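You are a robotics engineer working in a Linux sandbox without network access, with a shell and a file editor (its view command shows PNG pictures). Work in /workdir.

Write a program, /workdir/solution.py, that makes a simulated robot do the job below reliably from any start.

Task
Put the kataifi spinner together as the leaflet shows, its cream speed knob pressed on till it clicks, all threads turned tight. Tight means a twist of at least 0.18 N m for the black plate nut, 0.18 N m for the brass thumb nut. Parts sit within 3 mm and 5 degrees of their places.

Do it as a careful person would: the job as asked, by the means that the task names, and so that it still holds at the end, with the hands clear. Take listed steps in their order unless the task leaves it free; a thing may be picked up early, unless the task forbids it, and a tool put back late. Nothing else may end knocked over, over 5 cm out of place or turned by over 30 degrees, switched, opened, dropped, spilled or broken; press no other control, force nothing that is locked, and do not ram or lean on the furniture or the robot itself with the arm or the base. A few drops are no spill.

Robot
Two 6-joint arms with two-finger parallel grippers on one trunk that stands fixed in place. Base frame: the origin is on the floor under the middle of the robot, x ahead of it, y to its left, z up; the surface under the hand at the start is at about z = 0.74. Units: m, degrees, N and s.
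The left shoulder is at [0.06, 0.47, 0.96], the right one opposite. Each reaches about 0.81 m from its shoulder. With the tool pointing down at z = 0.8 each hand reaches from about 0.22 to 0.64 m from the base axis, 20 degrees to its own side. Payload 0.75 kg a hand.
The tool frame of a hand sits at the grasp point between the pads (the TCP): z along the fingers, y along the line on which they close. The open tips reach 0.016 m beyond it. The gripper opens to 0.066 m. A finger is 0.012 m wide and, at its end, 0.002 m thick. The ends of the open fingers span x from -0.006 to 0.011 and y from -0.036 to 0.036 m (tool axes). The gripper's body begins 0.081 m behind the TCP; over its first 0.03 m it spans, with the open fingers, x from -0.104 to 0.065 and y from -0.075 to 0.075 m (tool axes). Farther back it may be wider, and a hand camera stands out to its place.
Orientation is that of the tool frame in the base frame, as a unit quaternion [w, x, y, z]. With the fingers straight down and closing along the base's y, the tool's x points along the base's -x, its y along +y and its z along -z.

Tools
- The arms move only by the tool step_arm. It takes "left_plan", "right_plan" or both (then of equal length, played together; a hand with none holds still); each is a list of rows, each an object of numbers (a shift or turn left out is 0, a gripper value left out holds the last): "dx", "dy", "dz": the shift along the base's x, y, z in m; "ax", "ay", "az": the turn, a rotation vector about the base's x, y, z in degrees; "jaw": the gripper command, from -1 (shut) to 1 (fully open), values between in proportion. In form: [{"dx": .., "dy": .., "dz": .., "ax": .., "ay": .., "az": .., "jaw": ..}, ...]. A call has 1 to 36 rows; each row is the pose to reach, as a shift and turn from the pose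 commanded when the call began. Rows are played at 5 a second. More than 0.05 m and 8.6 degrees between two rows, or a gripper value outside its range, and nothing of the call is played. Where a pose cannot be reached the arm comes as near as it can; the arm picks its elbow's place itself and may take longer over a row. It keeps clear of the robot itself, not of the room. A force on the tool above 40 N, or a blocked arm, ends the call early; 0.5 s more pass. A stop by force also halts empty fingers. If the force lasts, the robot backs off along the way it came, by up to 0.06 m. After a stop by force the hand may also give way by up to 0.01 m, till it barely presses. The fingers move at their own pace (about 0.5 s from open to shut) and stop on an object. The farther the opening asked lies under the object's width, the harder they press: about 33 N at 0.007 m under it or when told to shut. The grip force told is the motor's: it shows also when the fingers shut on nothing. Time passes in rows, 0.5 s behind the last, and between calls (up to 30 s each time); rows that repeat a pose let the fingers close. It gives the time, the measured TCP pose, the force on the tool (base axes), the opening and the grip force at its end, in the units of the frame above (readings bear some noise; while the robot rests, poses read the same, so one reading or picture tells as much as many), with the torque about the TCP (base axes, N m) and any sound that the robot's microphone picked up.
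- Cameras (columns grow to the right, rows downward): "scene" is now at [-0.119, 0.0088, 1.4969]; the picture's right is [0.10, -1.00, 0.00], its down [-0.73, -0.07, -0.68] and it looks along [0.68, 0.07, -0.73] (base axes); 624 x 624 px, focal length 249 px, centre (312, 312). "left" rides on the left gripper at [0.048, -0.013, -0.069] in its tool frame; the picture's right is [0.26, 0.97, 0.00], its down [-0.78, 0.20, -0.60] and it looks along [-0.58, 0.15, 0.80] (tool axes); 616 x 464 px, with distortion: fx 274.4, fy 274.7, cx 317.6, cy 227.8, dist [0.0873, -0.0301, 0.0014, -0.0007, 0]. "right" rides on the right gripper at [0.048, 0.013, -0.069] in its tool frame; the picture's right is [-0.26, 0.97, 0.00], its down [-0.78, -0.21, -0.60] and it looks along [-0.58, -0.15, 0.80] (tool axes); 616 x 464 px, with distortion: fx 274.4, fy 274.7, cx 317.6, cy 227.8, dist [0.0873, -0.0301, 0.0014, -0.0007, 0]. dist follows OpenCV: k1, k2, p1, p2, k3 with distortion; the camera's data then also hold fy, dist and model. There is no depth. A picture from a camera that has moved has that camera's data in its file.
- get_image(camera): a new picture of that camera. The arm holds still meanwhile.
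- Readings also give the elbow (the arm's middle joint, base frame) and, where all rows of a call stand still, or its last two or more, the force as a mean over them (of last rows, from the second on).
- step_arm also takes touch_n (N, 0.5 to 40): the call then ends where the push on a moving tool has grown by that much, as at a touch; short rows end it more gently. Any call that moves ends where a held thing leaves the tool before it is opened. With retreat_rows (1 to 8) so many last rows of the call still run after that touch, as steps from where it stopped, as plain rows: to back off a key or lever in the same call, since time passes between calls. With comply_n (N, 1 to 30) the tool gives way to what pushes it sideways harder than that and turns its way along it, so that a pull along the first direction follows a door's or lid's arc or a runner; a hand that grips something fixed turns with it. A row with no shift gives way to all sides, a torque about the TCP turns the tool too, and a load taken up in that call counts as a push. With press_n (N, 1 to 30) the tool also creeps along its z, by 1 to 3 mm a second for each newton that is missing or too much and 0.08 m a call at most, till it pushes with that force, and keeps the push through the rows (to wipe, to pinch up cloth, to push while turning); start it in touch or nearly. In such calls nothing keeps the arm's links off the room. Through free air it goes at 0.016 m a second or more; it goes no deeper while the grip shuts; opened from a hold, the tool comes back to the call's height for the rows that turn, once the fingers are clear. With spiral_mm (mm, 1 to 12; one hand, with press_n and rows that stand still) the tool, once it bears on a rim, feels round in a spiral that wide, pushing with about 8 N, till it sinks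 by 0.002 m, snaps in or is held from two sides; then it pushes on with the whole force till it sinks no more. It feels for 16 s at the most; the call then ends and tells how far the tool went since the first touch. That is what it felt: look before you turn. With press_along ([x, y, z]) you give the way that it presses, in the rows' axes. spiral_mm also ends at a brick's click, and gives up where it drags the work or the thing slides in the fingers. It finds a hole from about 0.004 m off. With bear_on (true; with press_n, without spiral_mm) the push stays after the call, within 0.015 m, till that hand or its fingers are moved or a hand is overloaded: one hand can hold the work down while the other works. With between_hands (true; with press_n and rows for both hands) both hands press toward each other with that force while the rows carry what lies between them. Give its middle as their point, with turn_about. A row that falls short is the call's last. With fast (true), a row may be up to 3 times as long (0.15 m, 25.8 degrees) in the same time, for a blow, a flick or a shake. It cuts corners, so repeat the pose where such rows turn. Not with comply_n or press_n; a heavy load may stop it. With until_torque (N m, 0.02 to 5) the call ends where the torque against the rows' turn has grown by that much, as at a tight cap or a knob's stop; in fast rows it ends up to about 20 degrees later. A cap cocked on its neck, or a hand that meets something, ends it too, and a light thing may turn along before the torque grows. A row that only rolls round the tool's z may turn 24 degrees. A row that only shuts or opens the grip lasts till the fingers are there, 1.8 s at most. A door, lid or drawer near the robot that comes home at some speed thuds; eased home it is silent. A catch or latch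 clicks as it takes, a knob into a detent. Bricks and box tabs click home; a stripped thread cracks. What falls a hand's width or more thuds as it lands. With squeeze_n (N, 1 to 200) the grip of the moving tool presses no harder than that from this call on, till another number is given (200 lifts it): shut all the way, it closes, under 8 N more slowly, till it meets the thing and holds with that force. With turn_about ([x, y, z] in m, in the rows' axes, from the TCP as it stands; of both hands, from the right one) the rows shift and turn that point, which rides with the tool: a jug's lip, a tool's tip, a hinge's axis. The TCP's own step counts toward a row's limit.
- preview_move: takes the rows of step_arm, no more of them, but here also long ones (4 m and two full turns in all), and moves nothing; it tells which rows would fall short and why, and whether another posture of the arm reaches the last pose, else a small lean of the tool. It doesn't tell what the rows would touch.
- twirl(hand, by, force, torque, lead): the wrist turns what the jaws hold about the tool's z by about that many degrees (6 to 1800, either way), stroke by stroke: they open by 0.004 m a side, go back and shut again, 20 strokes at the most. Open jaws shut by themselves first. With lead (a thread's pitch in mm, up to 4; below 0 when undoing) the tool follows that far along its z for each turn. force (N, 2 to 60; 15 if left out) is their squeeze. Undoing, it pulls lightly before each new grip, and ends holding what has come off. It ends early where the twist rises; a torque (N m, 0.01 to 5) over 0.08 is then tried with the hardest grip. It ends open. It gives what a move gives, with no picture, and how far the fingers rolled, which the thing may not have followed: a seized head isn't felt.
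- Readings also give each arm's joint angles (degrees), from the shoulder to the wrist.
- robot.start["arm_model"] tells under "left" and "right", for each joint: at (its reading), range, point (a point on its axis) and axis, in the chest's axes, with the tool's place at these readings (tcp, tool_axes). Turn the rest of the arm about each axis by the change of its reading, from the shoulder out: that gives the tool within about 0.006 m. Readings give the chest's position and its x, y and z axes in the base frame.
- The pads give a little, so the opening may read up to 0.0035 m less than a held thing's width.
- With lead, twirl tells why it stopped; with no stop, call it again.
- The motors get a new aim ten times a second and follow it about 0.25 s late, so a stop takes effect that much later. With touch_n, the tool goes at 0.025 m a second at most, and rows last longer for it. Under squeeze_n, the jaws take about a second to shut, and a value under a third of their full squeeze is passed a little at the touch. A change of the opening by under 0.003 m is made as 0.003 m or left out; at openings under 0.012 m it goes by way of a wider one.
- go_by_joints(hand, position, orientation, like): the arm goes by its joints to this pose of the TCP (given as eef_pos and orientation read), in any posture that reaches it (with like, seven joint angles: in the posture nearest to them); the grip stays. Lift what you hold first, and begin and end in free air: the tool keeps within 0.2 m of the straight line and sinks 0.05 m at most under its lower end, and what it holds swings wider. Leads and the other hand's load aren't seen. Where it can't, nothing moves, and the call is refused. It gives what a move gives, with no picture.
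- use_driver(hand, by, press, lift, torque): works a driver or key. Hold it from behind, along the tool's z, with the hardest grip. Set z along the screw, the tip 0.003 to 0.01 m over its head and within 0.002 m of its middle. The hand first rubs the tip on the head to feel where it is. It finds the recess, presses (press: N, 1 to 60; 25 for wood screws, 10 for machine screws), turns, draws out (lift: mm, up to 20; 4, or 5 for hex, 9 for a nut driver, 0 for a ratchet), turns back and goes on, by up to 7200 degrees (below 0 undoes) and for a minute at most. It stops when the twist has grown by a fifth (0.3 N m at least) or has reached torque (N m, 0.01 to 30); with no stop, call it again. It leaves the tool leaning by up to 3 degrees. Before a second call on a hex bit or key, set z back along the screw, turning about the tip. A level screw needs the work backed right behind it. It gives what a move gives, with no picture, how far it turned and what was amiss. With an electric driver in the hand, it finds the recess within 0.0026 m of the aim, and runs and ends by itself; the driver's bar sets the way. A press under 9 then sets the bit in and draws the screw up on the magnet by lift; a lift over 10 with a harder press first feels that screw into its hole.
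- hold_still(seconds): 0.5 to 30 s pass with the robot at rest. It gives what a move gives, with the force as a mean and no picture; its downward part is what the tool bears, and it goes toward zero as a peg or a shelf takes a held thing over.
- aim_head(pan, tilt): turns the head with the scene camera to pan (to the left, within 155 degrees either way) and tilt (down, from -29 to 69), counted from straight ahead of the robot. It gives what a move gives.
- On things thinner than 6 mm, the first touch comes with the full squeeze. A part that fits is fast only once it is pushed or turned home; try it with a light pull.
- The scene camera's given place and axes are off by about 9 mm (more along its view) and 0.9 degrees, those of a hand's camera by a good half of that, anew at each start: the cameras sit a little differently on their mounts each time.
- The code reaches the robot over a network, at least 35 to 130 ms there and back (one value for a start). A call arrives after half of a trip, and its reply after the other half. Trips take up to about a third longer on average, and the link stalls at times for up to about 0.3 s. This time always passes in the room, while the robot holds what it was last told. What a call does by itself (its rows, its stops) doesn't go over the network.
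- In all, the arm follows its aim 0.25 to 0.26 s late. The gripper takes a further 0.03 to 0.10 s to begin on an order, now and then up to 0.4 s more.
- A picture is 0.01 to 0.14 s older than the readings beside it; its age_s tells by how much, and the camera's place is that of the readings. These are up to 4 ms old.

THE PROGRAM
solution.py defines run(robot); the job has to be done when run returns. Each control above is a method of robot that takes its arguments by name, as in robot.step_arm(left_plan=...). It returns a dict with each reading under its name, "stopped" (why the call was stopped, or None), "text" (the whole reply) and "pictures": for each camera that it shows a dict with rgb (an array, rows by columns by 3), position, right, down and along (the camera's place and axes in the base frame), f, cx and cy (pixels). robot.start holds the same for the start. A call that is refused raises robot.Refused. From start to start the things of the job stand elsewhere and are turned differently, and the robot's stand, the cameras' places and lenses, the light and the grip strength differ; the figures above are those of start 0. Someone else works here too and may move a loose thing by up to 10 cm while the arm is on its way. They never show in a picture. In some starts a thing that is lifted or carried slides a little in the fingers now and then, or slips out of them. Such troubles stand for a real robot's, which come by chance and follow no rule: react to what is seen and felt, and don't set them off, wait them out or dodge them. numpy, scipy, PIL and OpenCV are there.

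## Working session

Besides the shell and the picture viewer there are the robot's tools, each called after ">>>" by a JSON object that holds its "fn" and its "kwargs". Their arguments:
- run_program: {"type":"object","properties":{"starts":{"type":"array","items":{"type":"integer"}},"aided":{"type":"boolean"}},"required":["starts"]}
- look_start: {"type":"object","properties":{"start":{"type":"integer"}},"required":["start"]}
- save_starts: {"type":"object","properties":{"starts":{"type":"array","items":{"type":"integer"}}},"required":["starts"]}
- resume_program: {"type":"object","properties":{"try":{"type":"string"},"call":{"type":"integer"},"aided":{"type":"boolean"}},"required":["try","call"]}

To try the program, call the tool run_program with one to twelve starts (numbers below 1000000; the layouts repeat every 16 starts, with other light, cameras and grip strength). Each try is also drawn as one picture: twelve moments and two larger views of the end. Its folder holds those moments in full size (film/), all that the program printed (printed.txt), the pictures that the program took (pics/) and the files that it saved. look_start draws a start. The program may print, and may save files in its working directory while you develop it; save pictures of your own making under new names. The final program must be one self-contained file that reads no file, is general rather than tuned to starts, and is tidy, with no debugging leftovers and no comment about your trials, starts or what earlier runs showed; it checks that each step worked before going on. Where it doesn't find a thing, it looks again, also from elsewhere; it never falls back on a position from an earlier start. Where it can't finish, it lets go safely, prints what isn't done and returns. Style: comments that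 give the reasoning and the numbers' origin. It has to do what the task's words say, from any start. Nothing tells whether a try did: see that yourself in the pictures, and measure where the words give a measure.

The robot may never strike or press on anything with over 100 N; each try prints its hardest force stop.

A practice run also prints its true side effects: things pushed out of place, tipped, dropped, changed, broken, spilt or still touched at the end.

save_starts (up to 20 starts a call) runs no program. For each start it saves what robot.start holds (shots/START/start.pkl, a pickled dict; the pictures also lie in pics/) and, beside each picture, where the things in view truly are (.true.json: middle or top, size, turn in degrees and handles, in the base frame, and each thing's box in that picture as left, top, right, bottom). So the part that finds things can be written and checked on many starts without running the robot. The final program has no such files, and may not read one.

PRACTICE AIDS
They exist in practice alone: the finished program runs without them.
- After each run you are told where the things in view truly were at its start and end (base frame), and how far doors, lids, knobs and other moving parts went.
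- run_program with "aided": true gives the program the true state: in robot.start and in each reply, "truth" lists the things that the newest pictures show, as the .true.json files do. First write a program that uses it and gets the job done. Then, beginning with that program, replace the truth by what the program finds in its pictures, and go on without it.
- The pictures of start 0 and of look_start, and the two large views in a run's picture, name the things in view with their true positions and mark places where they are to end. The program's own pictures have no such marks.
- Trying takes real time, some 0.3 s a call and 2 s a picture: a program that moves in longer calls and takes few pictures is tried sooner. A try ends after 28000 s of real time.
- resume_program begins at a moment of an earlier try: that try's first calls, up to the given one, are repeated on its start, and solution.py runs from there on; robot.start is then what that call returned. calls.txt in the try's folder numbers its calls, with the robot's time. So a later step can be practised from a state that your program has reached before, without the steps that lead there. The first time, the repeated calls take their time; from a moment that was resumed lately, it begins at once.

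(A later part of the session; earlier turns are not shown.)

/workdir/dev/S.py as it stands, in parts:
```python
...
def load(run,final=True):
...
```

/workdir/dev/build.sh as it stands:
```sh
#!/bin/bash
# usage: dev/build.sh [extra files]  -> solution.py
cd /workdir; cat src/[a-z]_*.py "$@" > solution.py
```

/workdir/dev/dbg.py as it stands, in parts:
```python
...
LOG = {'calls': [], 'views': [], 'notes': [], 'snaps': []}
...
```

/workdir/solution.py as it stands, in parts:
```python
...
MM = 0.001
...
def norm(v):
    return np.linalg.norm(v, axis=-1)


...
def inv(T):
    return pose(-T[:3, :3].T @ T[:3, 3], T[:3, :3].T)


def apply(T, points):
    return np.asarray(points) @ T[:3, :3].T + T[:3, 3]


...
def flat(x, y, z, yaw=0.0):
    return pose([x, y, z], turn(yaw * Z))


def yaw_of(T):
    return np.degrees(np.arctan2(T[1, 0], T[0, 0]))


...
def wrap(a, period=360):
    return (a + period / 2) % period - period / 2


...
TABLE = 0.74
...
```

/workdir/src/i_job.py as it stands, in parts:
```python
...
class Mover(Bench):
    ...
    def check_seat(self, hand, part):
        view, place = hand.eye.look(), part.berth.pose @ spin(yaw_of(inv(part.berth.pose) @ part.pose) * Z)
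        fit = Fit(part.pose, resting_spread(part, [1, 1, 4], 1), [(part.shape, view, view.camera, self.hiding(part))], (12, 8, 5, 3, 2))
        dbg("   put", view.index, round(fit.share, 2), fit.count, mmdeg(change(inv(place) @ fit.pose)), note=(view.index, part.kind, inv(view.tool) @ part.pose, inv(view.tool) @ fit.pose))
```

View /workdir/start0/pics/000_scene.png

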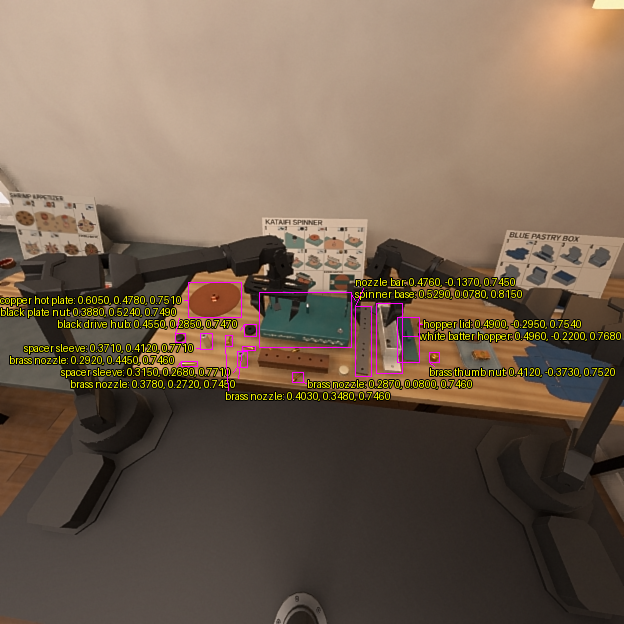

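```bash
cd /workdir; cat dev/S.py dev/t3.py dev/mock.py; ls v runs | head -120
```

```text
import glob,pickle,json,sys,time
for _f in sorted(glob.glob('/workdir/src/[a-z]_*.py')): exec(compile(open(_f).read(),_f,'exec'))
QUIET=False
def dbg(*a,**k):
    if a and not QUIET: print(*a)
def mmdeg(x): return (np.asarray(x)*[1000,1000,1000,57.3,57.3,57.3]).round(1)
from scipy.optimize import least_squares
BASE=SHAPES['base']
from sheet import sheet,plot
np.set_printoptions(suppress=True,linewidth=170,precision=2)
def draw(im,view,shape,T,col=(255,0,255),k=1,hiding=(),origin=(0,0)):
    P,_,_,sh,_=shape.outline(inv(T)[:3,3]); U=apply(T,P); U=U[sh&(U[:,2]>.015)&(norm(U[:,:2])<1.5*U[:,2])]
    U=U[~crosses(np.zeros(3),U,placed(shape.solids,T)+list(hiding),.8*MM)]
    dots(im,view.pixels(U),col,k,origin)
def dots(im,px,col=(255,0,255),k=1,origin=(0,0)):
    for p in px:
        if np.abs(p).max()<3000: cv2.circle(im,tuple((((p-origin+.5)*k-.5)*16).astype(int).tolist()),int(12*max(1,k*.4)),col,-1,cv2.LINE_AA,4)
def bright(view,g=.8): return (255*(view.image.clip(0,255)/255)**g).astype(np.uint8)
class FakeLink:
    def __init__(s,r): s.readings=r
def load(run,final=True):
    L=pickle.load(open(f'/workdir/runs/{run}/log.pkl','rb'))
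    import os
    if os.path.exists(f'/workdir/runs/{run}/cal.pkl'):
        c=pickle.load(open(f'/workdir/runs/{run}/cal.pkl','rb')); L['base']=c.pop('base'); L['arms']=c
    def view(i):
        d=L['views'][i]; rgb=cv2.imdecode(np.frombuffer(d['png'],np.uint8),1); v=View(dict(d['meta'],rgb=rgb)); off,root,M=L['arms'][d['hand']]
        v.hand=d['hand']; v.opening=d['opening']; v.read=d['read']; v.tool=root@forward(v.hand,d['read']+off); v.mount=M; v.camera=v.tool@M; v.index=i
        v.block([(N,e+MM) for N,e in placed(finger_solids(v.opening),inv(M))]); return v
    L['wood']=dict(L.get('woods',{}))
    def view2(i):
        v=view(i)
        if v.hand not in L['wood']: L['wood'][v.hand]=wood_of([view(j) for j in range(4,min(20,len(L['views']))) if L['views'][j]['hand']==v.hand],L['base'])
        v.wood=L['wood'][v.hand]; return v
    L['view']=view2; return L
SURVEYS=sorted(p.split('/')[-1] for p in glob.glob('/workdir/runs/01[12]_*'))
KIND={'spinner base':'base','black drive hub':'hub','copper hot plate':'plate','spacer sleeve':'sleeve','brass nozzle':'nozzle','nozzle bar':'bar','white batter hopper':'hopper','hopper lid':'lid','black plate nut':'plate nut','brass thumb nut':'thumb nut','cream speed knob':'knob'}
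def truths(L,upto=None):
    """things seen in any call, with 'T': rough pose of the foot in my calibrated frame"""
    seen=[]
    for t in [L['truth0']]+[c[2].get('truth') for c in L['calls'][:upto]]:
        for o in (t if isinstance(t,list) else []):
            if 'centre' in o and not any(s['name']==o['name'] and norm(np.subtract(s['centre'],o['centre']))<.004 for s in seen): seen.append(dict(o))
    b=[o for o in seen if o['name']=='spinner base'][0]; yb=b['yaw']
    if abs(wrap(yb-yaw_of(L['base'])))>90: yb+=180
    M=L['base']@inv(flat(*b['centre'][:2],TABLE,yb))
    for o in seen: o['kind']=KIND.get(o['name'],o['name']); o['T']=M@flat(*o['centre'][:2],o['foot_top_z'][0],o['yaw']); o['p']=apply(M,o['centre'])
    return seen
def crop(v,p,half=.035,n=96):
    c=v.pixels(apply(inv(v.camera),p)); r=half*v.K[0,0]/apply(inv(v.camera),p)[2]
    g=np.linspace(-r,r,n); return v.sample(v.image,np.stack(np.meshgrid(c[0]+g,c[1]+g),-1)).clip(0,255).astype(np.uint8)
def best_view(V,p):
    def s(v):
        U=apply(inv(v.camera),p); px=v.pixels(U[None])
        ok=U[2]>.02 and v.free(px+np.array([[0,0],[25,0],[-25,0],[0,25],[0,-25]])).all()
        return norm(U)+(0 if ok else 9)
    return min(V,key=s)
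def wood_of(V,base):
    cs=[]
    for v in V:
        px=v.grid(8).reshape(-1,2); d=v.rays(px)@v.camera[:3,:3].T; P=v.camera[:3,3]+d*((TABLE-v.camera[2,3])/np.minimum(d[:,2],-1e-3))[:,None]
        b=P-base[:3,3]; ok=v.free(px)&(b[:,0]>-.26)&(b[:,0]<.15)&(np.abs(b[:,1])<.5)
        c=np.stack(chroma(v.sample(v.image,px[ok])),-1); cs.append(c[(c[:,0]>-.05)&(c[:,1]<-.12)])
    return np.median(np.concatenate(cs),0)

def param_fit(build,p0,groups,iters=(8,5,3,2,2),vs=.5,free_rot=False):
    """groups: list of (pose guess, [views]); each group has x,y,yaw; each view a shift with prior vs mm"""
    p=np.array(p0,float); n=len(p); G=len(groups); nv=sum(len(g[1]) for g in groups); x=np.r_[p,np.zeros(3*G+3*nv)]
    def poses(x):
        out=[];j=n+3*G
        for g,(T,V) in enumerate(groups):
            a=x[n+3*g:n+3*g+3]; T=pose(T[:3,3]+[a[0]*MM,a[1]*MM,0],turn(a[2]*Z)@T[:3,:3])
            for v in V: out.append((v,inv(v.camera)@pose(x[j:j+3]*MM)@T)); j+=3
        return out
    for reach in iters:
        sh=build(*x[:n]); F=[v.find_edges(sh,T,reach) for v,T in poses(x)]; ne=len(sh.edges)
        def res(y):
            sh=build(*y[:n]); assert len(sh.edges)==ne
            r=[Fit.misses(sh,v,T,*f)[0]*np.sqrt(f[2])/.4 for (v,T),f in zip(poses(y),F)]
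            return np.concatenate(r+[y[n+3*G:]/vs*2,y[n:n+3*G]/20,(y[:n]-p)/2])
        s=least_squares(res,x,loss='cauchy',f_scale=max(1,reach/2),diff_step=None,max_nfev=25); x=s.x
    cov=np.linalg.inv(s.jac.T@s.jac); print('params',x[:n].round(2),'+-',np.sqrt(np.diag(cov))[:n].round(2),'med res px',(np.median(np.abs(s.fun))*.4).round(2))
    return build(*x[:n]),poses(x)
def overlay(v,shape,T,half,n=200,centre=None):
    p=apply(T,shape.skin.mean(0) if centre is None else centre); c=v.pixels(p); r=half*v.K[0,0]/p[2]; g=np.linspace(-r,r,n)
    im=v.sample(bright(v),np.stack(np.meshgrid(c[0]+g,c[1]+g),-1),cv2.INTER_CUBIC).copy()
    i,planes,w=v.find_edges(shape,T,2); px=v.pixels(apply(T,shape.outline(inv(T)[:3,3])[0][i])); px=(px-c+r)/(2*r)*(n-1)
    dots(im,px[w>0],(255,0,255)); dots(im,px[w==0],(0,255,255)); return im

def replay(run,st=None):
    """eyes with fresh arms + raw views of a survey run"""
    L=load(run); eyes={}
    for h in SIDE:
        e=Eye(Arm(None,h)); eyes[h]=e
    def mk(i):
        d=L['views'][i]; e=eyes[d['hand']]; v=View(dict(d['meta'],rgb=cv2.imdecode(np.frombuffer(d['png'],np.uint8),1))); v.eye,v.read,v.opening,v.hand,v.index=e,d['read'],d['opening'],d['hand'],i
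        e.locate(v); v.block([(N,x+MM) for N,x in placed(finger_solids(v.opening),inv(e.mount))]); return v
    F=[mk(i) for i in range(4)]
    for h,e in eyes.items(): assert e.find_mount([v for v in F if v.hand==h])
    return L,eyes,mk
import S as _S
from S import *
def offline(r):
    L=load(r); job=Job.__new__(Job); job.link=FakeLink(L['calls'][-2][2]); job.hands=[Hand(job.link,n) for n in SIDE]; job.surveyed=True; job.rng=np.random.default_rng(0)
    job.parts=[Part(k,T) for k,T,s in pickle.load(open(f'/workdir/runs/{r}/parts.pkl','rb'))]; job.base=job.parts[0]
    if r in('011_start5','012_start31'): job.base.pose=job.base.pose@spin(180*Z)
    job.note_clutter([L['view'](i) for i in range(4,len(L['views']))])
    return job
if __name__=='__main__':
  _S.QUIET=True
  for r in SURVEYS[int(sys.argv[1])::2]:
    job=offline(r); out=[]; t0=time.time(); rack=job.loose('rack')[0]; home=rack.pose
    for kind,seats,entry in STEPS[:6]+[('rack',0,0)]+STEPS[6:]:
        out.append(' '+kind[:2]+':')
        for n in range(20):
            B=job.open_seats(kind,seats,entry) if seats else [Berth(kind,home,0)]*int(norm((rack.pose-home)[:3,3])>.01)
            if not B or not job.loose(kind): break
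            try:
                _,h,part,T=job.choose(job.loose(kind),B)
                c,b,tool=min(((c,b,tool) for b in T for c,tool,o in [job.plan(h,part,job.resting(part),[b])]),key=lambda x:x[0])
                G=inv(part.pose)@tool; out.append(('' if part.kind==kind else '['+part.kind+']')+f'{h.name[0].upper()}{angle(G[:3,2],-Z)*(1 if G[2,0]<0 else -1):.0f}/{c:.0f}'+(',' if b.seat else '>'))
            except Trouble: part,b=job.loose(kind)[0],B[0]; out.append('XX,')
            part.pose=b.pose; part.berth=b
    print(r[9:],''.join(out),f'{time.time()-t0:.0f}s',flush=True)
import sys,pickle,runpy,os; sys.path.insert(0,os.path.dirname(__file__))
from lib1 import *
class Mock:
    class Refused(Exception): pass
    def __init__(s,st=0):
        s.start=pickle.load(open(f'/workdir/shots/{st}/start.pkl','rb')); s.r=dict(s.start); s.t=0
        s.start['truth']=pickle.load(open('/workdir/runs/011_start0/log.pkl','rb'))['truth0']
        s.T={h:pose(s.r[h+'_eef_pos'],q2R(s.r[h+'_orientation'])) for h in SIDE}
    def reply(s):
        r=dict(s.r,clock=round(s.t,1),stopped=None,text='',pictures={})
        for h in SIDE:
            x,y,z,w=Rotation.from_matrix(s.T[h][:3,:3]).as_quat(); r[h+'_eef_pos']=list(s.T[h][:3,3].round(4)); r[h+'_orientation']=[w,x,y,z]; a=ik(h,s.T[h]); g=SIDE[h]; r[h+'_joint angles']=list(np.insert(a*[-g,1,1,-g,1,-g],2,0).round(1))
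        return r
    def step_arm(s,fast=False,**kw):
        for h in SIDE:
            if h+'_plan' not in kw: continue
            C=P=s.T[h]; rows=kw[h+'_plan']; assert 1<=len(rows)<=36
            for r in rows:
                T=pose(C[:3,3]+[r.get(k,0) for k in('dx','dy','dz')],rexp([r.get(k,0) for k in('ax','ay','az')])@C[:3,:3]); k=3 if fast else 1
                assert np.linalg.norm((T-P)[:3,3])<=.05*k and np.linalg.norm(rlog(T[:3,:3]@P[:3,:3].T))<=8.6*k,'long row'
                assert ik(h,T) is not None,'unreachable'; P=T
            s.T[h]=T
        s.t+=.2*len(rows)+.6; return s.reply()
    def go_by_joints(s,hand,position,orientation,like=None): s.T[hand]=pose(position,q2R(orientation)); s.t+=1.5; return s.reply()
    def hold_still(s,seconds): s.t+=seconds; return s.reply()
    def get_image(s,camera): return dict(stopped=None,text='',pictures={camera:s.start['pictures'][camera]})
    def aim_head(s,**kw): return s.reply()
if __name__=='__main__':
    os.chdir('/tmp'); m=Mock(); runpy.run_path('/workdir/solution.py')['run'](m); print('sim time',m.t)
runs:
002_start5
003_start0
004_start0
005_start0
005_start10
005_start5
006_start0
006_start5
007_start0
007_start10
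007_start2
008_start10
008_start2
009_start10
010_start10
011_start0
011_start10
011_start5
012_start17
012_start18
012_start19
012_start20
012_start22
012_start23
012_start24
012_start25
012_start27
012_start28
012_start29
012_start31
013_start20
013_start28
014_start0
014_start3
014_start5
015_start0
016_start0
017_start0
018_start0
019_start0
020_start0

v:
a.png
b.png
c.png
ov0.png
ov1.png
ov2.png
```

```bash
cd /workdir; python - <<'E'
import json
t=json.load(open('shots/0/pics/000_scene.true.json')) if __import__('os').path.exists('shots/0/pics/000_scene.true.json') else None
print(type(t)); print(json.dumps(t)[:1500])
E
ls shots/0 shots/0/pics; ls runs/020_start0; tail -5 runs/020_start0/calls.txt | cut -c1-200
```

```text
<class 'dict'>
{"time_s": 0.0, "things": [{"name": "spinner base", "centre": [0.529, 0.078, 0.815], "size": [0.32, 0.21, 0.151], "yaw": -91.0, "tilt": 0, "foot_top_z": [0.74, 0.891], "box": [259, 292, 351, 347]}, {"name": "black drive hub", "centre": [0.455, 0.285, 0.747], "size": [0.044, 0.044, 0.014], "yaw": -165.0, "tilt": 0, "foot_top_z": [0.74, 0.754], "box": [244, 324, 256, 336]}, {"name": "copper hot plate", "centre": [0.605, 0.478, 0.751], "size": [0.21, 0.21, 0.022], "yaw": -58.0, "tilt": 0, "foot_top_z": [0.74, 0.762], "box": [188, 282, 241, 317]}, {"name": "spacer sleeve", "centre": [0.371, 0.412, 0.771], "size": [0.022, 0.022, 0.062], "yaw": 9.0, "tilt": 0, "foot_top_z": [0.74, 0.802], "box": [200, 333, 212, 349]}, {"name": "spacer sleeve", "centre": [0.315, 0.268, 0.771], "size": [0.022, 0.022, 0.062], "yaw": -144.0, "tilt": 0, "foot_top_z": [0.74, 0.802], "box": [237, 351, 247, 367]}, {"name": "brass nozzle", "centre": [0.378, 0.272, 0.745], "size": [0.014, 0.014, 0.048], "yaw": -7.0, "tilt": 82, "foot_top_z": [0.734, 0.757], "box":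 [242, 346, 255, 350]}, {"name": "brass nozzle", "centre": [0.292, 0.445, 0.746], "size": [0.014, 0.014, 0.048], "yaw": -168.0, "tilt": 82, "foot_top_z": [0.735, 0.756], "box": [181, 361, 197, 366]}, {"name": "brass nozzle", "centre": [0.38, 0.174, 0.746], "size": [0.014, 0.014, 0.048], "yaw": -171.0, "tilt": 82, "foot_top_z": [0.735, 0.756]}, {"name": "brass nozzle", "centre": [0.403, 0.348, 0.746], "size": [0.014, 0.014, 0.048], "yaw": -87.0, "til
shots/0:
pics
start.pkl

shots/0/pics:
000_left.json
000_left.png
000_left.true.json
000_right.json
000_right.png
000_right.true.json
000_scene.json
000_scene.png
000_scene.true.json
calls.txt
film
film.png
log.pkl
pics
printed.txt
solution.py
349 548.2 s step_arm
350 548.3 s get_image
351 549.4 s step_arm
352 550.3 s go_by_joints
353 553.1 s step_arm
```

```bash
cd /workdir; cat >> dev/dbg.py <<'E'
KIND={'spinner base':'base','black drive hub':'hub','copper hot plate':'plate','spacer sleeve':'sleeve','brass nozzle':'nozzle','nozzle bar':'bar','white batter hopper':'hopper','hopper lid':'lid','black plate nut':'plate nut','brass thumb nut':'thumb nut','cream speed knob':'knob'}
def truth(part):
    """true foot of a part in the base's frame (mm), tilt, yaw"""
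    job = LOG['job']
    ts = [c[2]['truth'] for c in LOG['calls'][::-1] if isinstance(c[2].get('truth'), list)] + [job.link.robot.start.get('truth') or []]
    b = next((o for t in ts for o in t if o['name'] == 'spinner base'), None)
    if b is None: return ''
    yb = b['yaw'] + 180 * (abs(wrap(b['yaw'] - yaw_of(job.base.pose))) > 90)
    B = inv(flat(*b['centre'][:2], TABLE, yb)); want = apply(inv(job.base.pose), part.middle)
    c = [o for o in ts[0] if KIND.get(o['name']) == part.kind]
    if not c: return 'T?'
    o = min(c, key=lambda o: norm(apply(B, o['centre']) - want)); p = apply(B, o['centre']) / MM
    return f"TRUE({p[0]:.0f},{p[1]:.0f},{p[2] - o['size'][2] / MM / 2:.1f}) tilt {o.get('tilt')} yaw {wrap(o['yaw'] - yb):.0f} base {b['centre'][:2]},{b['yaw']}"
E
sed -i 's|dbg("   put", view.index, round(fit.share, 2), fit.count, mmdeg(change(inv(place) @ fit.pose)), note|dbg("   put", view.index, round(fit.share, 2), fit.count, mmdeg(change(inv(place) @ fit.pose)), truth(part), note|' src/i_job.py
dev/build.sh dev/dbg.py; python -c "import ast;ast.parse(open('solution.py').read())"
```

```text
(no output)
```

>>> {"fn": "run_program", "kwargs": {"starts": [0,10,2], "aided": true}}

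```text
start 0: the program ran to its end; ended at 1254 s after 627 calls; force stops 0; side effects: ks rack was pushed out of place; picture: runs/021_start0/film.png
truly, at the start (base frame, m): spinner base middle [0.529, 0.078, 0.815], turned -91.0 degrees; black drive hub middle [0.455, 0.285, 0.747], turned -165.0 degrees; copper hot plate middle [0.605, 0.478, 0.751], turned -58.0 degrees; spacer sleeve middle [0.371, 0.412, 0.771], turned 9.0 degrees; spacer sleeve middle [0.315, 0.268, 0.771], turned -144.0 degrees; brass nozzle middle [0.378, 0.272, 0.745], turned -7.0 degrees; brass nozzle middle [0.292, 0.445, 0.746], turned -168.0 degrees; brass nozzle middle [0.38, 0.174, 0.746], turned -171.0 degrees; brass nozzle middle [0.403, 0.348, 0.746], turned -87.0 degrees; brass nozzle middle [0.381, 0.112, 0.746], turned 23.0 degrees; brass nozzle middle [0.287, 0.08, 0.746], turned -125.0 degrees; nozzle bar middle [0.476, -0.137, 0.745], turned -4.0 degrees; white batter hopper middle [0.496, -0.22, 0.768], turned 2.0 degrees; hopper lid middle [0.49, -0.295, 0.754], turned 0.0 degrees; black plate nut middle [0.388, 0.524, 0.749], turned -156.0 degrees; brass thumb nut middle [0.412, -0.373, 0.752], turned -113.0 degrees
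truly, at the end (base frame, m): spinner base middle [0.528, 0.079, 0.815], turned -92.0 degrees; copper hot plate middle [0.528, 0.079, 0.815], turned -96.0 degrees; spacer sleeve middle [0.532, 0.219, 0.821], turned -69.0 degrees; brass nozzle middle [0.526, 0.02, 0.852], turned 79.0 degrees; brass nozzle middle [0.527, -0.006, 0.852], turned 95.0 degrees; brass nozzle middle [0.528, 0.044, 0.852], turned 70.0 degrees; nozzle bar middle [0.528, 0.08, 0.857], turned 88.0 degrees; white batter hopper middle [0.496, -0.22, 0.768], turned 2.0 degrees; hopper lid middle [0.49, -0.295, 0.754], turned 0.0 degrees; brass thumb nut middle [0.412, -0.373, 0.752], turned -113.0 degrees; brass thumb nut middle [0.561, -0.358, 0.752], turned 165.0 degrees; cream speed knob middle [0.323, -0.066, 0.75], turned -16.0 degrees; leaflet middle [0.788, 0.082, 0.873], turned -84.0 degrees; baklava middle [0.432, -0.53, 0.759], turned -86.0 degrees; oblong sweet dish middle [0.47, -0.53, 0.745], turned -90.0 degrees; honey cookie middle [0.508, -0.53, 0.759], turned -93.0 degrees
  in hand 106 0.0 0 [ 0. -0.  0.  0. -0.  0.]
      at [ 0.6  0.9 38.3  0.2 -0.1 -0.3] [1.1, 0.0, 3.4]
== over nozzle call 590 t 1167.2 view 107
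      at [ 0.6  0.9 38.3  0.2 -0.1 -0.3] [1.1, 0.0, 3.4]
   >> 591 1187.3 step_arm the left tool went since the first touch: [-0.0026, 0.003, -0.0003]
      at [-0.9 -1.1 -0.2  0.9 -1.8  0. ] [10.4, -4.5, 6.6]
      at [-0.9 -1.1 -0.2  0.9 -1.8  0. ] [10.4, -4.5, 6.6]
   in hand 107 0.0 0 [ 0. -0.  0.  0. -0.  0.]
      at [-0.9 -1.1 -0.2  0.9 -1.8  0. ] [10.4, -4.5, 6.6]
   put 108 0.0 0 [0. 0. 0. 0. 0. 0.] TRUE(-62,-1,88.0) tilt 0 yaw 82 base [0.528, 0.079],-92.0
== after nozzle call 596 t 1191.2 view 109
== after nozzle call 596 t 1191.2 view 109
choose nozzle 4.7 ('left', 'nozzle', 'direct')
   confirm 109 (0.78, 38, array([ 0.4, -2.3,  0.3,  1.1,  0. , -0.1]))
pick nozzle left 4.3 lean 18 cam high [-57.  43.  85.  23.  52.  -5.]
   confirm 110 (0.73, 40, array([ 0.2,  0.3,  0.5,  1.3,  0. , -0.2]))
   closed 0.0129 32.6 [-0.8  0.8 -1.1 -0.2 -0.2 -0.2]
   in hand 111 0.9 9 [ 0.2 -0.2  0.7  0.1 -0.4 -0.3]
   in hand 112 0.9 9 [-0.2 -0.  -0.5  0.   0.3 -0. ]
      at [-0.1  1.1 35.   0.2  0.1  0.2] [-7.1, 13.2, 4.3]
== over nozzle call 621 t 1229.9 view 113
      at [-0.1  1.1 35.   0.2  0.1  0.2] [-7.1, 13.2, 4.3]
   >> 622 1249.7 step_arm the left tool went since the first touch: [-0.0004, 0.0017, -0.0008]
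      at [ 0.9  1.8 -0.4 -0.2 -2.6  0.5] [4.8, -11.8, 8.0]
      at [ 0.9  1.8 -0.4 -0.2 -2.6  0.5] [4.8, -11.8, 8.0]
   in hand 113 1.0 10 [-0.5  0.1 -1.8 -0.1  1.2  0.3]
      at [-1.6  1.3  0.1 -0.3 -1.3  0.5] [4.8, -11.8, 8.0]
   put 114 0.29 2 [ 0.  -0.   0.3  0.   0.   0. ] TRUE(85,2,88.0) tilt 0 yaw -173 base [0.528, 0.079],-92.0
== after nozzle call 627 t 1253.7 view 115
== after nozzle call 627 t 1253.7 view 115
choose hopper inf None
Traceback (most recent call last):
  File "solution.py", line 1964, in run
    try: (dev_run if 'dev_run' in globals() else _run)(robot)
         ~~~~~~~~~~~~~~~~~~~~~~~~~~~~~~~~~~~~~~~~~~~~~^^^^^^^
  File "solution.py", line 1910, in run
    job.assemble()
    ~~~~~~~~~~~~^^
  File "solution.py", line 1903, in assemble
    self.do_step(*step)
    ~~~~~~~~~~~~^^^^^^^
  File "solution.py", line 1894, in do_step
    move = self.choose(self.loose(kind), targets)
  File "solution.py", line 1822, in choose
    raise Trouble(f"found no way to move the {parts[0].kind}")
<run_path>.Trouble: found no way to move the hopper

== end call 627 t 1253.7 view 115
cpu 57 pictures 115

start 10: the program ran to its end; ended at 241 s after 143 calls; force stops 0; side effects: ks plate is still touched; picture: runs/021_start10/film.png
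truly, at the start (base frame, m): spinner base middle [0.517, 0.005, 0.815], turned -88.0 degrees; black drive hub middle [0.329, 0.188, 0.747], turned -94.0 degrees; copper hot plate middle [0.571, 0.349, 0.751], turned -173.0 degrees; spacer sleeve middle [0.317, 0.433, 0.771], turned -178.0 degrees; spacer sleeve middle [0.38, 0.251, 0.771], turned -109.0 degrees; brass nozzle middle [0.383, 0.192, 0.746], turned 180.0 degrees; brass nozzle middle [0.364, 0.379, 0.746], turned -21.0 degrees; brass nozzle middle [0.34, -0.159, 0.746], turned 52.0 degrees; brass nozzle middle [0.291, 0.123, 0.745], turned 121.0 degrees; brass nozzle middle [0.373, -0.022, 0.745], turned -14.0 degrees; brass nozzle middle [0.288, -0.084, 0.746], turned -171.0 degrees; nozzle bar middle [0.495, -0.225, 0.745], turned 0.0 degrees; white batter hopper middle [0.594, -0.303, 0.768], turned 2.0 degrees; hopper lid middle [0.526, -0.45, 0.754], turned -50.0 degrees; black plate nut middle [0.327, 0.282, 0.749], turned -71.0 degrees; brass thumb nut middle [0.386, -0.323, 0.752], turned -55.0 degrees
truly, at the end (base frame, m): spinner base middle [0.517, 0.005, 0.815], turned -88.0 degrees; black drive hub middle [0.517, 0.005, 0.797], turned -178.0 degrees; copper hot plate middle [0.567, 0.351, 0.781], turned -173.0 degrees; spacer sleeve middle [0.317, 0.433, 0.771], turned -178.0 degrees; spacer sleeve middle [0.38, 0.251, 0.771], turned -109.0 degrees; brass nozzle middle [0.383, 0.192, 0.746], turned 180.0 degrees; brass nozzle middle [0.364, 0.379, 0.746], turned -21.0 degrees; brass nozzle middle [0.34, -0.159, 0.746], turned 52.0 degrees; brass nozzle middle [0.291, 0.123, 0.745], turned 121.0 degrees; brass nozzle middle [0.288, -0.084, 0.746], turned -171.0 degrees; nozzle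 bar middle [0.495, -0.225, 0.745], turned 0.0 degrees; white batter hopper middle [0.594, -0.303, 0.768], turned 2.0 degrees; hopper lid middle [0.526, -0.45, 0.754], turned -50.0 degrees; black plate nut middle [0.327, 0.282, 0.749], turned -71.0 degrees; brass thumb nut middle [0.386, -0.323, 0.752], turned -55.0 degrees; brass thumb nut middle [0.401, -0.501, 0.752], turned -107.0 degrees
 cam low [ -59.   32.  111.   37.   46. -124.]
   confirm 31 (0.65, 48, array([ 0.4,  1.2, -0.6,  0.1, -0.1,  0.5]))
   closed 0.0428 29.9 [ 0.2 -1.   0.3  0.3  0.  -0.1]
   in hand 32 0.76 42 [-0.5  0.2  0.4 -0.   1.3 -0. ]
   in hand 33 0.73 40 [ 0.2  0.  -0.2  0.   0.3 -0. ]
      at [ 0.7  0.1 51.8 -0.1 -0.2  0. ] [0.6, -0.9, 3.3]
== over hub call 120 t 193.4 view 34
      at [ 0.7  0.1 51.8 -0.1 -0.2  0. ] [0.6, -0.9, 3.3]
   >> 121 214.0 step_arm the left tool went since the first touch: [-0.0008, 0.0007, -0.0011]
      at [ 0.7  0.6 -0.5  1.7 -1.4 -0.6] [12.4, -10.7, 6.8]
      at [ 0.7  0.6 -0.5  1.7 -1.4 -0.6] [12.4, -10.7, 6.8]
   in hand 34 0.34 19 [-0.1  0.1  0.8  0.   0.5 -0. ]
      at [ 0.9  0.9 -1.2  1.3 -1.  -0.6] [12.4, -10.7, 6.8]
   >> 123 216.0 step_arm left hand out of reach, approached as far as the arm can: row 1 (row 1: the arm can't take that pose from this posture; short by 0.0 m and 3.0 degrees)
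   put 35 0.84 41 [ 0.4  0.1 -1.1 -0.  -0.   0. ] TRUE(0,0,50.0) tilt 0 yaw -90 base [0.517, 0.005],-88.0
== after hub call 126 t 218.7 view 36
== after hub call 126 t 218.7 view 36
choose plate 2.3 ('left', 'plate', 'direct')
   confirm 36 (0.61, 61, array([-0.3,  0.2,  0.4, -0.1, -0.2,  1.2]))
   confirm 36 (0.66, 65, array([-0.1,  0.1,  0.5, -0.1, -0.2, -0. ]))
pick plate left 2.3 lean 30 cam low [-23.  42.  90.  43.  40. -91.]
   confirm 37 (0.9, 61, array([-0. , -0. ,  0.6,  0.1,  0.2,  0.1]))
   closed 0.0314 30.1 [ 0.5  0.7  0.6 -0.1  0.2 -0.3]
   in hand 38 0.9 36 [-0.3  0.1 -0.7 -0.1 -0.2  0. ]
"solution.py", line 1903, in assemble
    self.do_step(*step)
    ~~~~~~~~~~~~^^^^^^^
  File "solution.py", line 1896, in do_step
    self.put(move.hand, move.targets)
    ~~~~~~~~^^^^^^^^^^^^^^^^^^^^^^^^^
  File "solution.py", line 1683, in put
    berth, place, opening = self.carry(hand, targets)
                            ~~~~~~~~~~^^^^^^^^^^^^^^^
  File "solution.py", line 1677, in carry
    self.travel(hand, hand.arm.inverse(raised(reach.tools[i, 0], reach.berths[i].rise)))
    ~~~~~~~~~~~^^^^^^^^^^^^^^^^^^^^^^^^^^^^^^^^^^^^^^^^^^^^^^^^^^^^^^^^^^^^^^^^^^^^^^^^^
  File "solution.py", line 1420, in travel
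    self.go(hand, goal)
    ~~~~~~~^^^^^^^^^^^^
  File "solution.py", line 1423, in go
    route = plan_route(hand.arm, goal, self.obstacles(), hand.skin())
  File "solution.py", line 1243, in plan_route
    raise Trouble("found no clear way")
<run_path>.Trouble: found no clear way

== end call 143 t 240.8 view 39
cpu 25 pictures 39

start 2: the program ran to its end; ended at 268 s after 147 calls; force stops 0; side effects: ks plate is still touched; picture: runs/021_start2/film.png
truly, at the start (base frame, m): spinner base middle [0.505, 0.1, 0.815], turned -90.0 degrees; black drive hub middle [0.349, 0.382, 0.747], turned 36.0 degrees; copper hot plate middle [0.576, 0.459, 0.751], turned -83.0 degrees; spacer sleeve middle [0.359, 0.543, 0.771], turned 164.0 degrees; spacer sleeve middle [0.394, 0.457, 0.771], turned -107.0 degrees; brass nozzle middle [0.363, 0.293, 0.745], turned 146.0 degrees; brass nozzle middle [0.437, 0.31, 0.746], turned -106.0 degrees; brass nozzle middle [0.318, -0.225, 0.746], turned 127.0 degrees; brass nozzle middle [0.324, -0.04, 0.746], turned 127.0 degrees; brass nozzle middle [0.293, 0.166, 0.745], turned 1.0 degrees; brass nozzle middle [0.275, 0.05, 0.745], turned -98.0 degrees; nozzle bar middle [0.49, -0.121, 0.745], turned 2.0 degrees; white batter hopper middle [0.54, -0.204, 0.768], turned 0.0 degrees; hopper lid middle [0.522, -0.289, 0.754], turned -4.0 degrees; black plate nut middle [0.378, 0.604, 0.749], turned -128.0 degrees; brass thumb nut middle [0.329, -0.399, 0.752], turned 102.0 degrees
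truly, at the end (base frame, m): spinner base middle [0.505, 0.1, 0.815], turned -90.0 degrees; black drive hub middle [0.504, 0.1, 0.797], turned -88.0 degrees; copper hot plate middle [0.57, 0.459, 0.777], turned -84.0 degrees; spacer sleeve middle [0.359, 0.543, 0.771], turned 164.0 degrees; spacer sleeve middle [0.394, 0.457, 0.771], turned -107.0 degrees; brass nozzle middle [0.363, 0.293, 0.745], turned 146.0 degrees; brass nozzle middle [0.437, 0.31, 0.746], turned -106.0 degrees; brass nozzle middle [0.318, -0.225, 0.746], turned 127.0 degrees; brass nozzle middle [0.324, -0.04, 0.746], turned 127.0 degrees; brass nozzle middle [0.293, 0.166, 0.745], turned 1.0 degrees; brass nozzle middle [0.275, 0.05, 0.745], turned -98.0 degrees; nozzle bar middle [0.49, -0.121, 0.745], turned 2.0 degrees; white batter hopper middle [0.54, -0.204, 0.768], turned 0.0 degrees; hopper lid middle [0.522, -0.289, 0.754], turned -4.0 degrees; black plate nut middle [0.378, 0.604, 0.749], turned -128.0 degrees; brass thumb nut middle [0.329, -0.399, 0.752], turned 102.0 degrees
0. ]
      at [-1.2 -0.3 48.2 -0.2  0.4 -0. ] [-12.5, 10.9, 1.0]
== over hub call 124 t 219.5 view 34
      at [-1.2 -0.3 48.2 -0.2  0.4 -0. ] [-12.5, 10.9, 1.0]
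   >> 125 226.3 step_arm the left tool went since the first touch: [-0.0001, 0.0004, -0.0368] | stopped in row 2 (left hand): it sank and bears again, or is held from two sides; the commanded pose is now the measured one
      at [ 0.9  1.7  8.2  1.2 -0.6 -0.4] [-1.5, 1.2, 0.8]
      at [ 0.9  1.7  8.2  1.2 -0.6 -0.4] [-1.5, 1.2, 0.8]
   >> 126 244.0 step_arm the left tool went since the first touch: [-0.0017, 0.0019, -0.0005]
      at [-0.4  1.   7.8  3.8 -3.3 -1.2] [10.0, -12.9, 7.7]
   in hand 34 0.23 13 [ 0.2 -0.1 -0.6 -0.   0.9  0. ]
      at [-0.4  1.   7.8  3.8 -3.3 -1.2] [10.0, -12.9, 7.7]
   >> 128 245.6 step_arm left hand out of reach, approached as far as the arm can: row 1 (row 1: the arm can't take that pose from this posture; short by 0.0 m and 4.0 degrees)
   put 35 0.94 46 [-0.5 -0.5 -0.9 -0.3  0.1  0. ] TRUE(0,-1,50.0) tilt 0 yaw 2 base [0.505, 0.1],-90.0
== after hub call 131 t 248.2 view 36
== after hub call 131 t 248.2 view 36
choose plate 1.3 ('left', 'plate', 'direct')
   confirm 36 (0.72, 72, array([-0.7, -0.2, -0. ,  0. , -0.2,  0.9]))
   confirm 36 (0.74, 73, array([ 0.1, -0. , -0. ,  0. , -0.1,  0. ]))
pick plate left 1.3 lean 10 cam low [ 1. 42. 86. -8. 45. 40.]
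   confirm 37 (0.86, 61, array([ 0.3,  0.3,  0.2,  0. , -0. ,  0. ]))
   closed 0.0314 33.1 [-2.3  0.5 -0.6  0.  -0.3  0.1]
   in hand 38 0.88 37 [ 0.9 -0.4 -2.4 -0.1 -0.4 -0. ]
"solution.py", line 1903, in assemble
    self.do_step(*step)
    ~~~~~~~~~~~~^^^^^^^
  File "solution.py", line 1896, in do_step
    self.put(move.hand, move.targets)
    ~~~~~~~~^^^^^^^^^^^^^^^^^^^^^^^^^
  File "solution.py", line 1683, in put
    berth, place, opening = self.carry(hand, targets)
                            ~~~~~~~~~~^^^^^^^^^^^^^^^
  File "solution.py", line 1677, in carry
    self.travel(hand, hand.arm.inverse(raised(reach.tools[i, 0], reach.berths[i].rise)))
    ~~~~~~~~~~~^^^^^^^^^^^^^^^^^^^^^^^^^^^^^^^^^^^^^^^^^^^^^^^^^^^^^^^^^^^^^^^^^^^^^^^^^
  File "solution.py", line 1420, in travel
    self.go(hand, goal)
    ~~~~~~~^^^^^^^^^^^^
  File "solution.py", line 1423, in go
    route = plan_route(hand.arm, goal, self.obstacles(), hand.skin())
  File "solution.py", line 1243, in plan_route
    raise Trouble("found no clear way")
<run_path>.Trouble: found no clear way

== end call 147 t 267.8 view 39
cpu 25 pictures 39
```

```bash
cd /workdir; grep -v "confirm\|^== after" runs/021_start0/printed.txt | uniq | cut -c1-190 | head -170
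```

```text
choose hub 1.7 ('left', 'hub', 'direct')
pick hub left 1.7 lean 20 cam low [-16.  37.  99. -27.  50. 116.]
   closed 0.0426 33.6 [-0.1 -1.   0.5 -0.1 -0.1 -0.3]
   in hand 32 0.52 29 [-0.4  0.2  0.1  0.1  1.8 -0. ]
   in hand 33 0.64 36 [ 0.1  0.1  0.2 -0.   0.1 -0. ]
      at [ 0.8  0.8 48.6  0.3 -0.3  0.1] [-4.2, 3.9, 1.0]
== over hub call 123 t 208.0 view 34
      at [ 0.8  0.8 48.6  0.3 -0.3  0.1] [-4.2, 3.9, 1.0]
   >> 124 217.3 step_arm the left tool went since the first touch: [-0.0002, 0.0003, -0.0341] | stopped in row 2 (left hand): it sank and bears again, or is held from two sides; the commande
      at [-1.3 -2.1 -0.4 -0.6  0.5  0. ] [3.9, -3.1, 3.0]
   in hand 34 0.38 21 [ 0.2  0.   1.1 -0.4 -0.3  0.2]
      at [-1.4 -2.4 -1.5 -1.1  0.4  0. ] [3.9, -3.1, 3.0]
   put 35 0.94 47 [-0.8 -0.9 -0.9 -0.  -0.2 -0.1] TRUE(1,1,50.0) tilt 0 yaw -1 base [0.529, 0.078],-91.0
choose plate 1.6 ('left', 'plate', 'direct')
pick plate left 1.6 lean 15 cam low [ 2. 43. 83. -4. 39. 13.]
   closed 0.0315 32.7 [ 1.2  0.1  0.3 -0.1  0.5 -0.1]
   in hand 38 0.9 37 [ 0.8 -0.4 -2.2  0.  -0.2  0.1]
   in hand 39 0.85 35 [ 0.2 -0.1 -0.2  0.1  0.1  0.1]
      at [ 0.2 -0.5 36.3 -0.1  0.1  0. ] [8.9, -5.5, -3.0]
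== over plate call 156 t 261.2 view 40
      at [ 0.2 -0.5 36.3 -0.1  0.1  0. ] [8.9, -5.5, -3.0]
   >> 157 266.4 step_arm the left tool went since the first touch: [-0.001, 0.0011, -0.0131] | stopped in row 2 (left hand): it sank and bears again, or is held from two sides; the commanded
      at [-0.3 -0.6  9.7 -0.6 -0.3  0.2] [10.1, -8.2, 3.6]
   >> 158 271.9 step_arm the left tool went since the first touch: [-0.0003, 0.0002, -0.0081] | stopped in row 2 (left hand): it sank and bears again, or is held from two sides; the commande
      at [-0.5 -0.3  1.5 -1.1 -0.8  0.4] [10.4, -8.5, 3.4]
   in hand 40 0.49 20 [-0.   0.1 -0.1 -0.1  2.   0. ]
      at [-0.8  0.1  1.6  0.2  0.7  0.3] [10.4, -8.5, 3.4]
   put 41 0.71 39 [-0.6 -0.5  0.7  0.1 -0.  -0.2] TRUE(1,0,64.0) tilt 0 yaw -4 base [0.529, 0.078],-91.0
choose plate nut 1.3 ('left', 'plate nut', 'direct')
pick plate nut left 1.3 lean 15 cam low [ 18.  26. 121. -20.  42. 134.]
   closed 0.0288 33.1 [ 1.2  0.6  0.3 -0.2  0.3 -0.3]
   in hand 44 0.82 9 [ 0.1  0.1 -0.1  0.  -0.  -0. ]
   in hand 45 0.91 10 [ 0.1  0.   0.2  0.1  0.1 -0. ]
      at [-0.1  0.2 15.  -0.2  0.3  0.1] [1.6, -1.3, 4.7]
== over plate nut call 186 t 307.8 view 46
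      at [-0.1  0.2 15.  -0.2  0.3  0.1] [1.6, -1.3, 4.7]
   >> 187 325.8 step_arm the left tool went since the first touch: [0.0008, -0.0009, -0.0012]
      at [-0.1 -2.1  4.8  0.1  0.3 -2.8] [-9.8, 5.6, 8.6]
   >> 188 342.6 step_arm the left tool went since the first touch: [-0.0005, 0.0004, -0.0005]
      at [-0.3 -2.   4.6 -2.4  0.4 -6.3] [18.7, -17.7, 5.8]
   in hand 46 0.43 3 [ 0.7  0.1 -1.  -0.   0.2  0. ]
      at [ 0.  -1.1  5.4 -2.2  0.3 -6.3] [18.7, -17.7, 5.8]
   put 47 0.57 8 [-0.  -0.5  6.8 -0.  -0.1 -0. ] TRUE(0,0,93.0) tilt 0 yaw -13 base [0.529, 0.078],-91.0
tighten plate nut left 140 lean 25
      stroke 0 14 [-3.1 -0.8 -6.3] 0.0283 0.16 False
      stroke 140 14 [-1.8  0.7 -4.6] 0.0288 0.17 False
      stroke 280 14 [-2.   0.8 -4.4] 0.0288 0.13 False
      stroke 420 14 [-1.2  0.8 -3.8] 0.0283 0.16 False
      stroke 560 14 [-1.9  0.7 -3.5] 0.0288 0.14 False
      stroke 700 14 [-0.9  1.2 -2.7] 0.0288 0.23 False
      stroke 840 14 [-0.7  0.8 -2.3] 0.0283 0.17 False
      stroke 980 14 [-0.4  0.8 -1.7] 0.0288 0.15 False
      stroke 1120 14 [-0.7  1.2 -1.4] 0.0288 0.13 False
      stroke 1260 14 [-0.3  0.8 -0.9] 0.0283 0.15 False
      stroke 1400 14 [ 0.4  0.9 -1. ] 0.0288 0.19 False
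      stroke 1540 14 [-0.1  0.6 -0.4] 0.0288 0.15 False
      stroke 1680 14 [ 0.2  0.7 -0.1] 0.0283 0.18 False
      stroke 1820 14 [ 0.2  0.8 -0.2] 0.0288 0.18 False
      stroke 1960 14 [ 0.2  0.8 -0.2] 0.0288 0.11 False
   >> 282 581.1 step_arm stopped in row 17 (left hand): the torque grew by the amount asked; the commanded pose is now the measured one
      stroke 2100 8 [0.4 0.9 0.1] 0.0283 -0.37 True
   >> 288 590.0 step_arm stopped in row 7 (left hand): the torque grew by the amount asked; the commanded pose is now the measured one
      stroke 2180 2 [0.1 1.4 0.6] 0.0283 -0.47 True
   put 48 0.76 16 [ 0.5  0.2 -0.5  0.1 -0.2  0. ] TRUE(0,0,86.0) tilt 0 yaw -34 base [0.529, 0.078],-91.0
choose sleeve 0.0 ('left', 'sleeve', 'direct')
pick sleeve left 0.0 lean 10 cam low [-34.  18. 123. -12.  45. 134.]
   closed 0.0196 32.6 [ 0.5 -0.1  0.4  0.   0.1  0.1]
   in hand 51 0.0 0 [ 0. -0. -0.  0. -0. -0.]
   in hand 52 0.0 0 [ 0. -0. -0.  0. -0. -0.]
      at [  0.2   0.3 104.3  -0.1  -0.   -0.2] [3.5, -2.2, 2.7]
== over sleeve call 315 t 628.6 view 53
      at [  0.2   0.3 104.3  -0.1  -0.   -0.2] [3.5, -2.2, 2.7]
      at [ 0.6  1.3 24.6  0.  -0.1 -0.7] [-0.5, 0.0, 2.3]
   >> 317 660.0 step_arm the left tool went since the first touch: [-0.0004, 0.0007, -0.0003]
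      at [ 0.3  0.3 -0.2 -1.3  0.3 -0.2] [-1.0, 1.2, 7.2]
   in hand 53 0.0 0 [ 0. -0. -0.  0. -0. -0.]
      at [ 0.3  0.3 -0.2 -1.3  0.3 -0.2] [-1.0, 1.2, 7.2]
   put 54 0.89 39 [ 0.8  0.4  0.   0.3  0.1 -0. ] TRUE(-141,2,50.0) tilt 0 yaw 22 base [0.529, 0.078],-91.0
choose sleeve 2.6 ('left', 'sleeve', 'direct')
pick sleeve left 2.6 lean 45 cam low [ -37.   26.  126.   52.   58. -149.]
   closed 0.0196 32.7 [ 0.   0.5  0.  -0.2  0.1  0. ]
   in hand 57 0.0 0 [-0. -0.  0. -0. -0.  0.]
   in hand 58 0.0 0 [-0. -0.  0. -0. -0.  0.]
      at [  0.5  -0.6 104.   -0.1   0.   -0.1] [1.4, -0.7, 1.2]
== over sleeve call 346 t 699.6 view 59
      at [  0.5  -0.6 104.   -0.1   0.   -0.1] [1.4, -0.7, 1.2]
   >> 347 709.8 step_arm the left tool went since the first touch: [-0.0002, 0.001, -0.0547]
      at [ 0.8  0.4 31.   0.8 -1.   0.2] [1.8, -2.0, 3.7]
   >> 348 729.5 step_arm the left tool went since the first touch: [-0.001, 0.0014, -0.0008]
      at [ 1.4 -0.6 -1.2  1.  -1.8 -1.9] [1.1, -3.6, 8.2]
   in hand 59 0.0 0 [-0. -0.  0. -0. -0.  0.]
      at [ 1.4 -0.6 -1.2  1.  -1.8 -1.9] [1.1, -3.6, 8.2]
   put 60 0.0 0 [0. 0. 0. 0. 0. 0.] TRUE(140,1,50.0) tilt 0 yaw -38 base [0.528, 0.079],-92.0
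choose bar 10.3 ('right', 'bar', 'aside')
pick bar right 4.2 lean 15 cam low [ 43.  44.  84. -16.  44.  59.]
   closed 0.0396 32.7 [-1.5  0.1  0.4 -0.  -0.3  0.1]
   in hand 63 0.89 85 [-0.3  0.1 -0.4  0.1 -0.5 -0. ]
   in hand 64 0.89 85 [ 0.1 -0.   0.  -0.2  0.   0. ]
      at [ 1.  -0.3  2.6 -0.1 -0.3 -0.2] [1.7, 3.7, 0.0]
== over bar call 378 t 773.4 view 65
      at [ 1.  -0.3  2.6 -0.1 -0.3 -0.2] [1.7, 3.7, 0.0]
      at [ 0.6  0.   0.6  0.  -0.1 -0.3] [-1.3, -3.0, 6.2]
   in hand 65 0.91 86 [ 0.   0.  -0.1 -0.1  0.1  0. ]
      at [ 0.6 -0.   0.7 -0.1 -0.1 -0.3] [-1.3, -3.0, 6.2]
   put 66 0.94 93 [ 0.6  0.3  0.9  0.3 -0.2 -0.4] TRUE(36,-192,38.0) tilt 0 yaw -178 base [0.528, 0.079],-92.0
choose bar 1.2 ('left', 'bar', 'direct')
pick bar left 1.5 lean 25 cam low [-51.  32. 101. -31.  31.  64.]
   closed 0.0396 33.0 [ 0.4 -0.   0.3 -0.   0.   0.1]
   in hand 69 0.85 80 [-0.1 -0.   0.1  0.1 -0.1  0.2]
   in hand 70 0.79 74 [-0.1  0.1  0.2 -0.1 -0.1  0.1]
      at [-0.4 -1.1 39.7 -0.4  0.2  0. ] [1.0, -0.8, 1.4]
== over bar call 407 t 811.7 view 71
      at [-0.4 -1.1 39.7 -0.4  0.2  0. ] [1.0, -0.8, 1.4]
   >> 408 821.2 step_arm the left tool went since the first touch: [0.0013, 0.0009, -0.0123] | stopped in row 2 (left hand): it sank and bears again, or is held from two sides; the commanded
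      at [-0.2 -0.2 -0.2 -0.6 -1.8 -0.6] [1.2, -0.4, 0.8]
   in hand 71 0.78 73 [-0.1  0.1 -0.2 -0.1  1.8  0. ]
      at [-0.6 -0.   0.  -0.5  0.1 -0.6] [1.2, -0.4, 0.8]
   put 72 0.87 68 [-1.5 -0.6  0.2  0.2  0.2 -0.4] TRUE(-0,1,112.0) tilt 0 yaw -180 base [0.528, 0.079],-92.0
choose nozzle 0.1 ('left', 'nozzle', 'direct')
pick nozzle left 0.1 lean 17 cam high [-43.  33. 106.  18.  52.  43.]
   closed 0.0129 32.9 [-1.2  0.4  0.5 -0.3 -0.1  0.1]
   in hand 75 1.0 8 [ 0.5 -0.2  0.9  0.1 -0.3 -0.3]
   in hand 76 1.0 8 [ 0.   0.  -0.2 -0.   0.1  0. ]
      at [-0.1 -0.5 37.1  0.  -0.3 -0.3] [1.7, -1.2, 3.2]
== over nozzle call 437 t 857.5 view 77
      at [-0.1 -0.5 37.1  0.  -0.3 -0.3] [1.7, -1.2, 3.2]
   >> 438 877.1 step_arm the left tool went since the first touch: [-0.002, 0.0018, -0.0011]
      at [ 1.4  2.  -1.  -0.5 -2.9  0. ] [0.4, -3.3, 9.1]
   in hand 77 1.0 8 [-0.8  0.2 -1.7 -0.2  0.9  0.4]
      at [-0.6  2.5  0.3 -0.1 -2.   0.1] [0.4, -3.3, 9.1]
   put 78 0.33 2 [-0.   0.1 -0.8 -0.  -0.  -0. ] TRUE(-87,-1,88.0) tilt 0 yaw -165 base [0.528, 0.079],-92.0
choose nozzle 0.4 ('left', 'nozzle', 'direct')
pick nozzle left 0.5 lean 22 cam high [ 19.  16. 148. -51.  29. -34.]
   closed 0.0129 33.5 [-1.2  0.3  0.6 -0.  -0.2 -0. ]
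   in hand 81 1.0 8 [ 0.4 -0.1  0.3  0.1  0.  -0.1]
   in hand 82 1.0 8 [-0.1  0.  -0.3 -0.   0.2  0. ]
      at [-0.2 -0.1 36.2 -0.1  0.  -0.1] [-1.8, 1.8, 2.5]
== over nozzle call 468 t 919.0 view 83
      at [-0.2 -0.1 36.2 -0.1  0.  -0.1] [-1.8, 1.8, 2.5]
   >> 469 938.8 step_arm the left tool went since the first touch: [-0.0002, 0.001, -0.0004]
      at [ 2.1  0.8 -0.4 -0.4 -1.3  0.9] [1.9, -2.4, 8.1]
   in hand 83 1.0 8 [ 0.3  0.2 -1.5 -0.2  1.1  0.3]
      at [-0.2  1.2 -0.1 -0.  -0.2  0.9] [1.9, -2.4, 8.1]
   put 84 1.0 8 [-0.1  1.   0.9 -0.3 -0.  -0. ] TRUE(-36,1,88.0) tilt 0 yaw -174 base [0.528, 0.079],-92.0
choose nozzle 0.8 ('left', 'nozzle', 'direct')
pick nozzle left 0.8 lean 11 cam high [-28.  23. 124.  21.  32. 133.]
   closed 0.0129 33.1 [-0.   0.   0.6 -0.   0.  -0.5]
   in hand 87 0.89 8 [-0.5 -0.   0.2  0.  -0.2 -0.1]
   in hand 88 0.89 8 [ 0.1 -0.   0.3  0.  -0.1 -0. ]
      at [ 0.1 -1.1 36.5 -0.  -0.2 -0.2] [-5.5, 5.7, 4.2]
== over nozzle call 499 t 986.6 view 89
      at [ 0.1 -1.1 36.5 -0.  -0.2 -0.2] [-5.5, 5.7, 4.2]
   >> 500 1006.4 step_arm the left tool went since the first touch: [-0.0029, 0.0023, -0.0008]
      at [ 0.1  1.1  0.5 -1.3 -3.9  1.1] [7.1, -8.2, 7.8]
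   in hand 89 0.9 9 [ 0.4  0.1 -0.7 -0.   0.6  0.1]
      at [-1.   1.4  0.2 -1.  -3.4  1.1] [7.1, -8.2, 7.8]
   put 90 0.43 3 [-0.   0.3 -0.9 -0.1  0.   0. ] TRUE(60,0,88.0) tilt 0 yaw 175 base [0.528, 0.079],-92.0
choose nozzle 4.3 ('left', 'nozzle', 'direct')
pick nozzle left 4.4 lean 11 cam low [-58.  31. 109. -10.  30. -17.]
   closed 0.0129 33.2 [-0.2 -1.   0.4  0.1 -0.1  0.3]
   in hand 93 0.0 0 [ 0. -0.  0.  0. -0.  0.]
   in hand 94 0.0 0 [ 0. -0.  0.  0. -0.  0.]
      at [-0.3  0.4 35.9 -0.   0.1  0.2] [-2.8, 4.0, 3.6]
== over nozzle call 529 t 1048.8 view 95
      at [-0.3  0.4 35.9 -0.   0.1  0.2] [-2.8, 4.0, 3.6]
   >> 530 1068.4 step_arm the left tool went since the first touch: [-0.0031, 0.0018, -0.0009]
      at [-3.1  1.9  0.6 -0.3 -2.1  2.2] [-2.4, 2.7, 9.0]
   in hand 95 0.0 0 [ 0. -0.  0.  0. -0.  0.]
      at [-3.1  1.9  0.6 -0.3 -2.1  2.2] [-2.4, 2.7, 9.0]
   put 96 0.0 0 [0. 0. 0. 0. 0. 0.] TRUE(35,0,88.0) tilt 0 yaw 160 base [0.528, 0.079],-92.0
```

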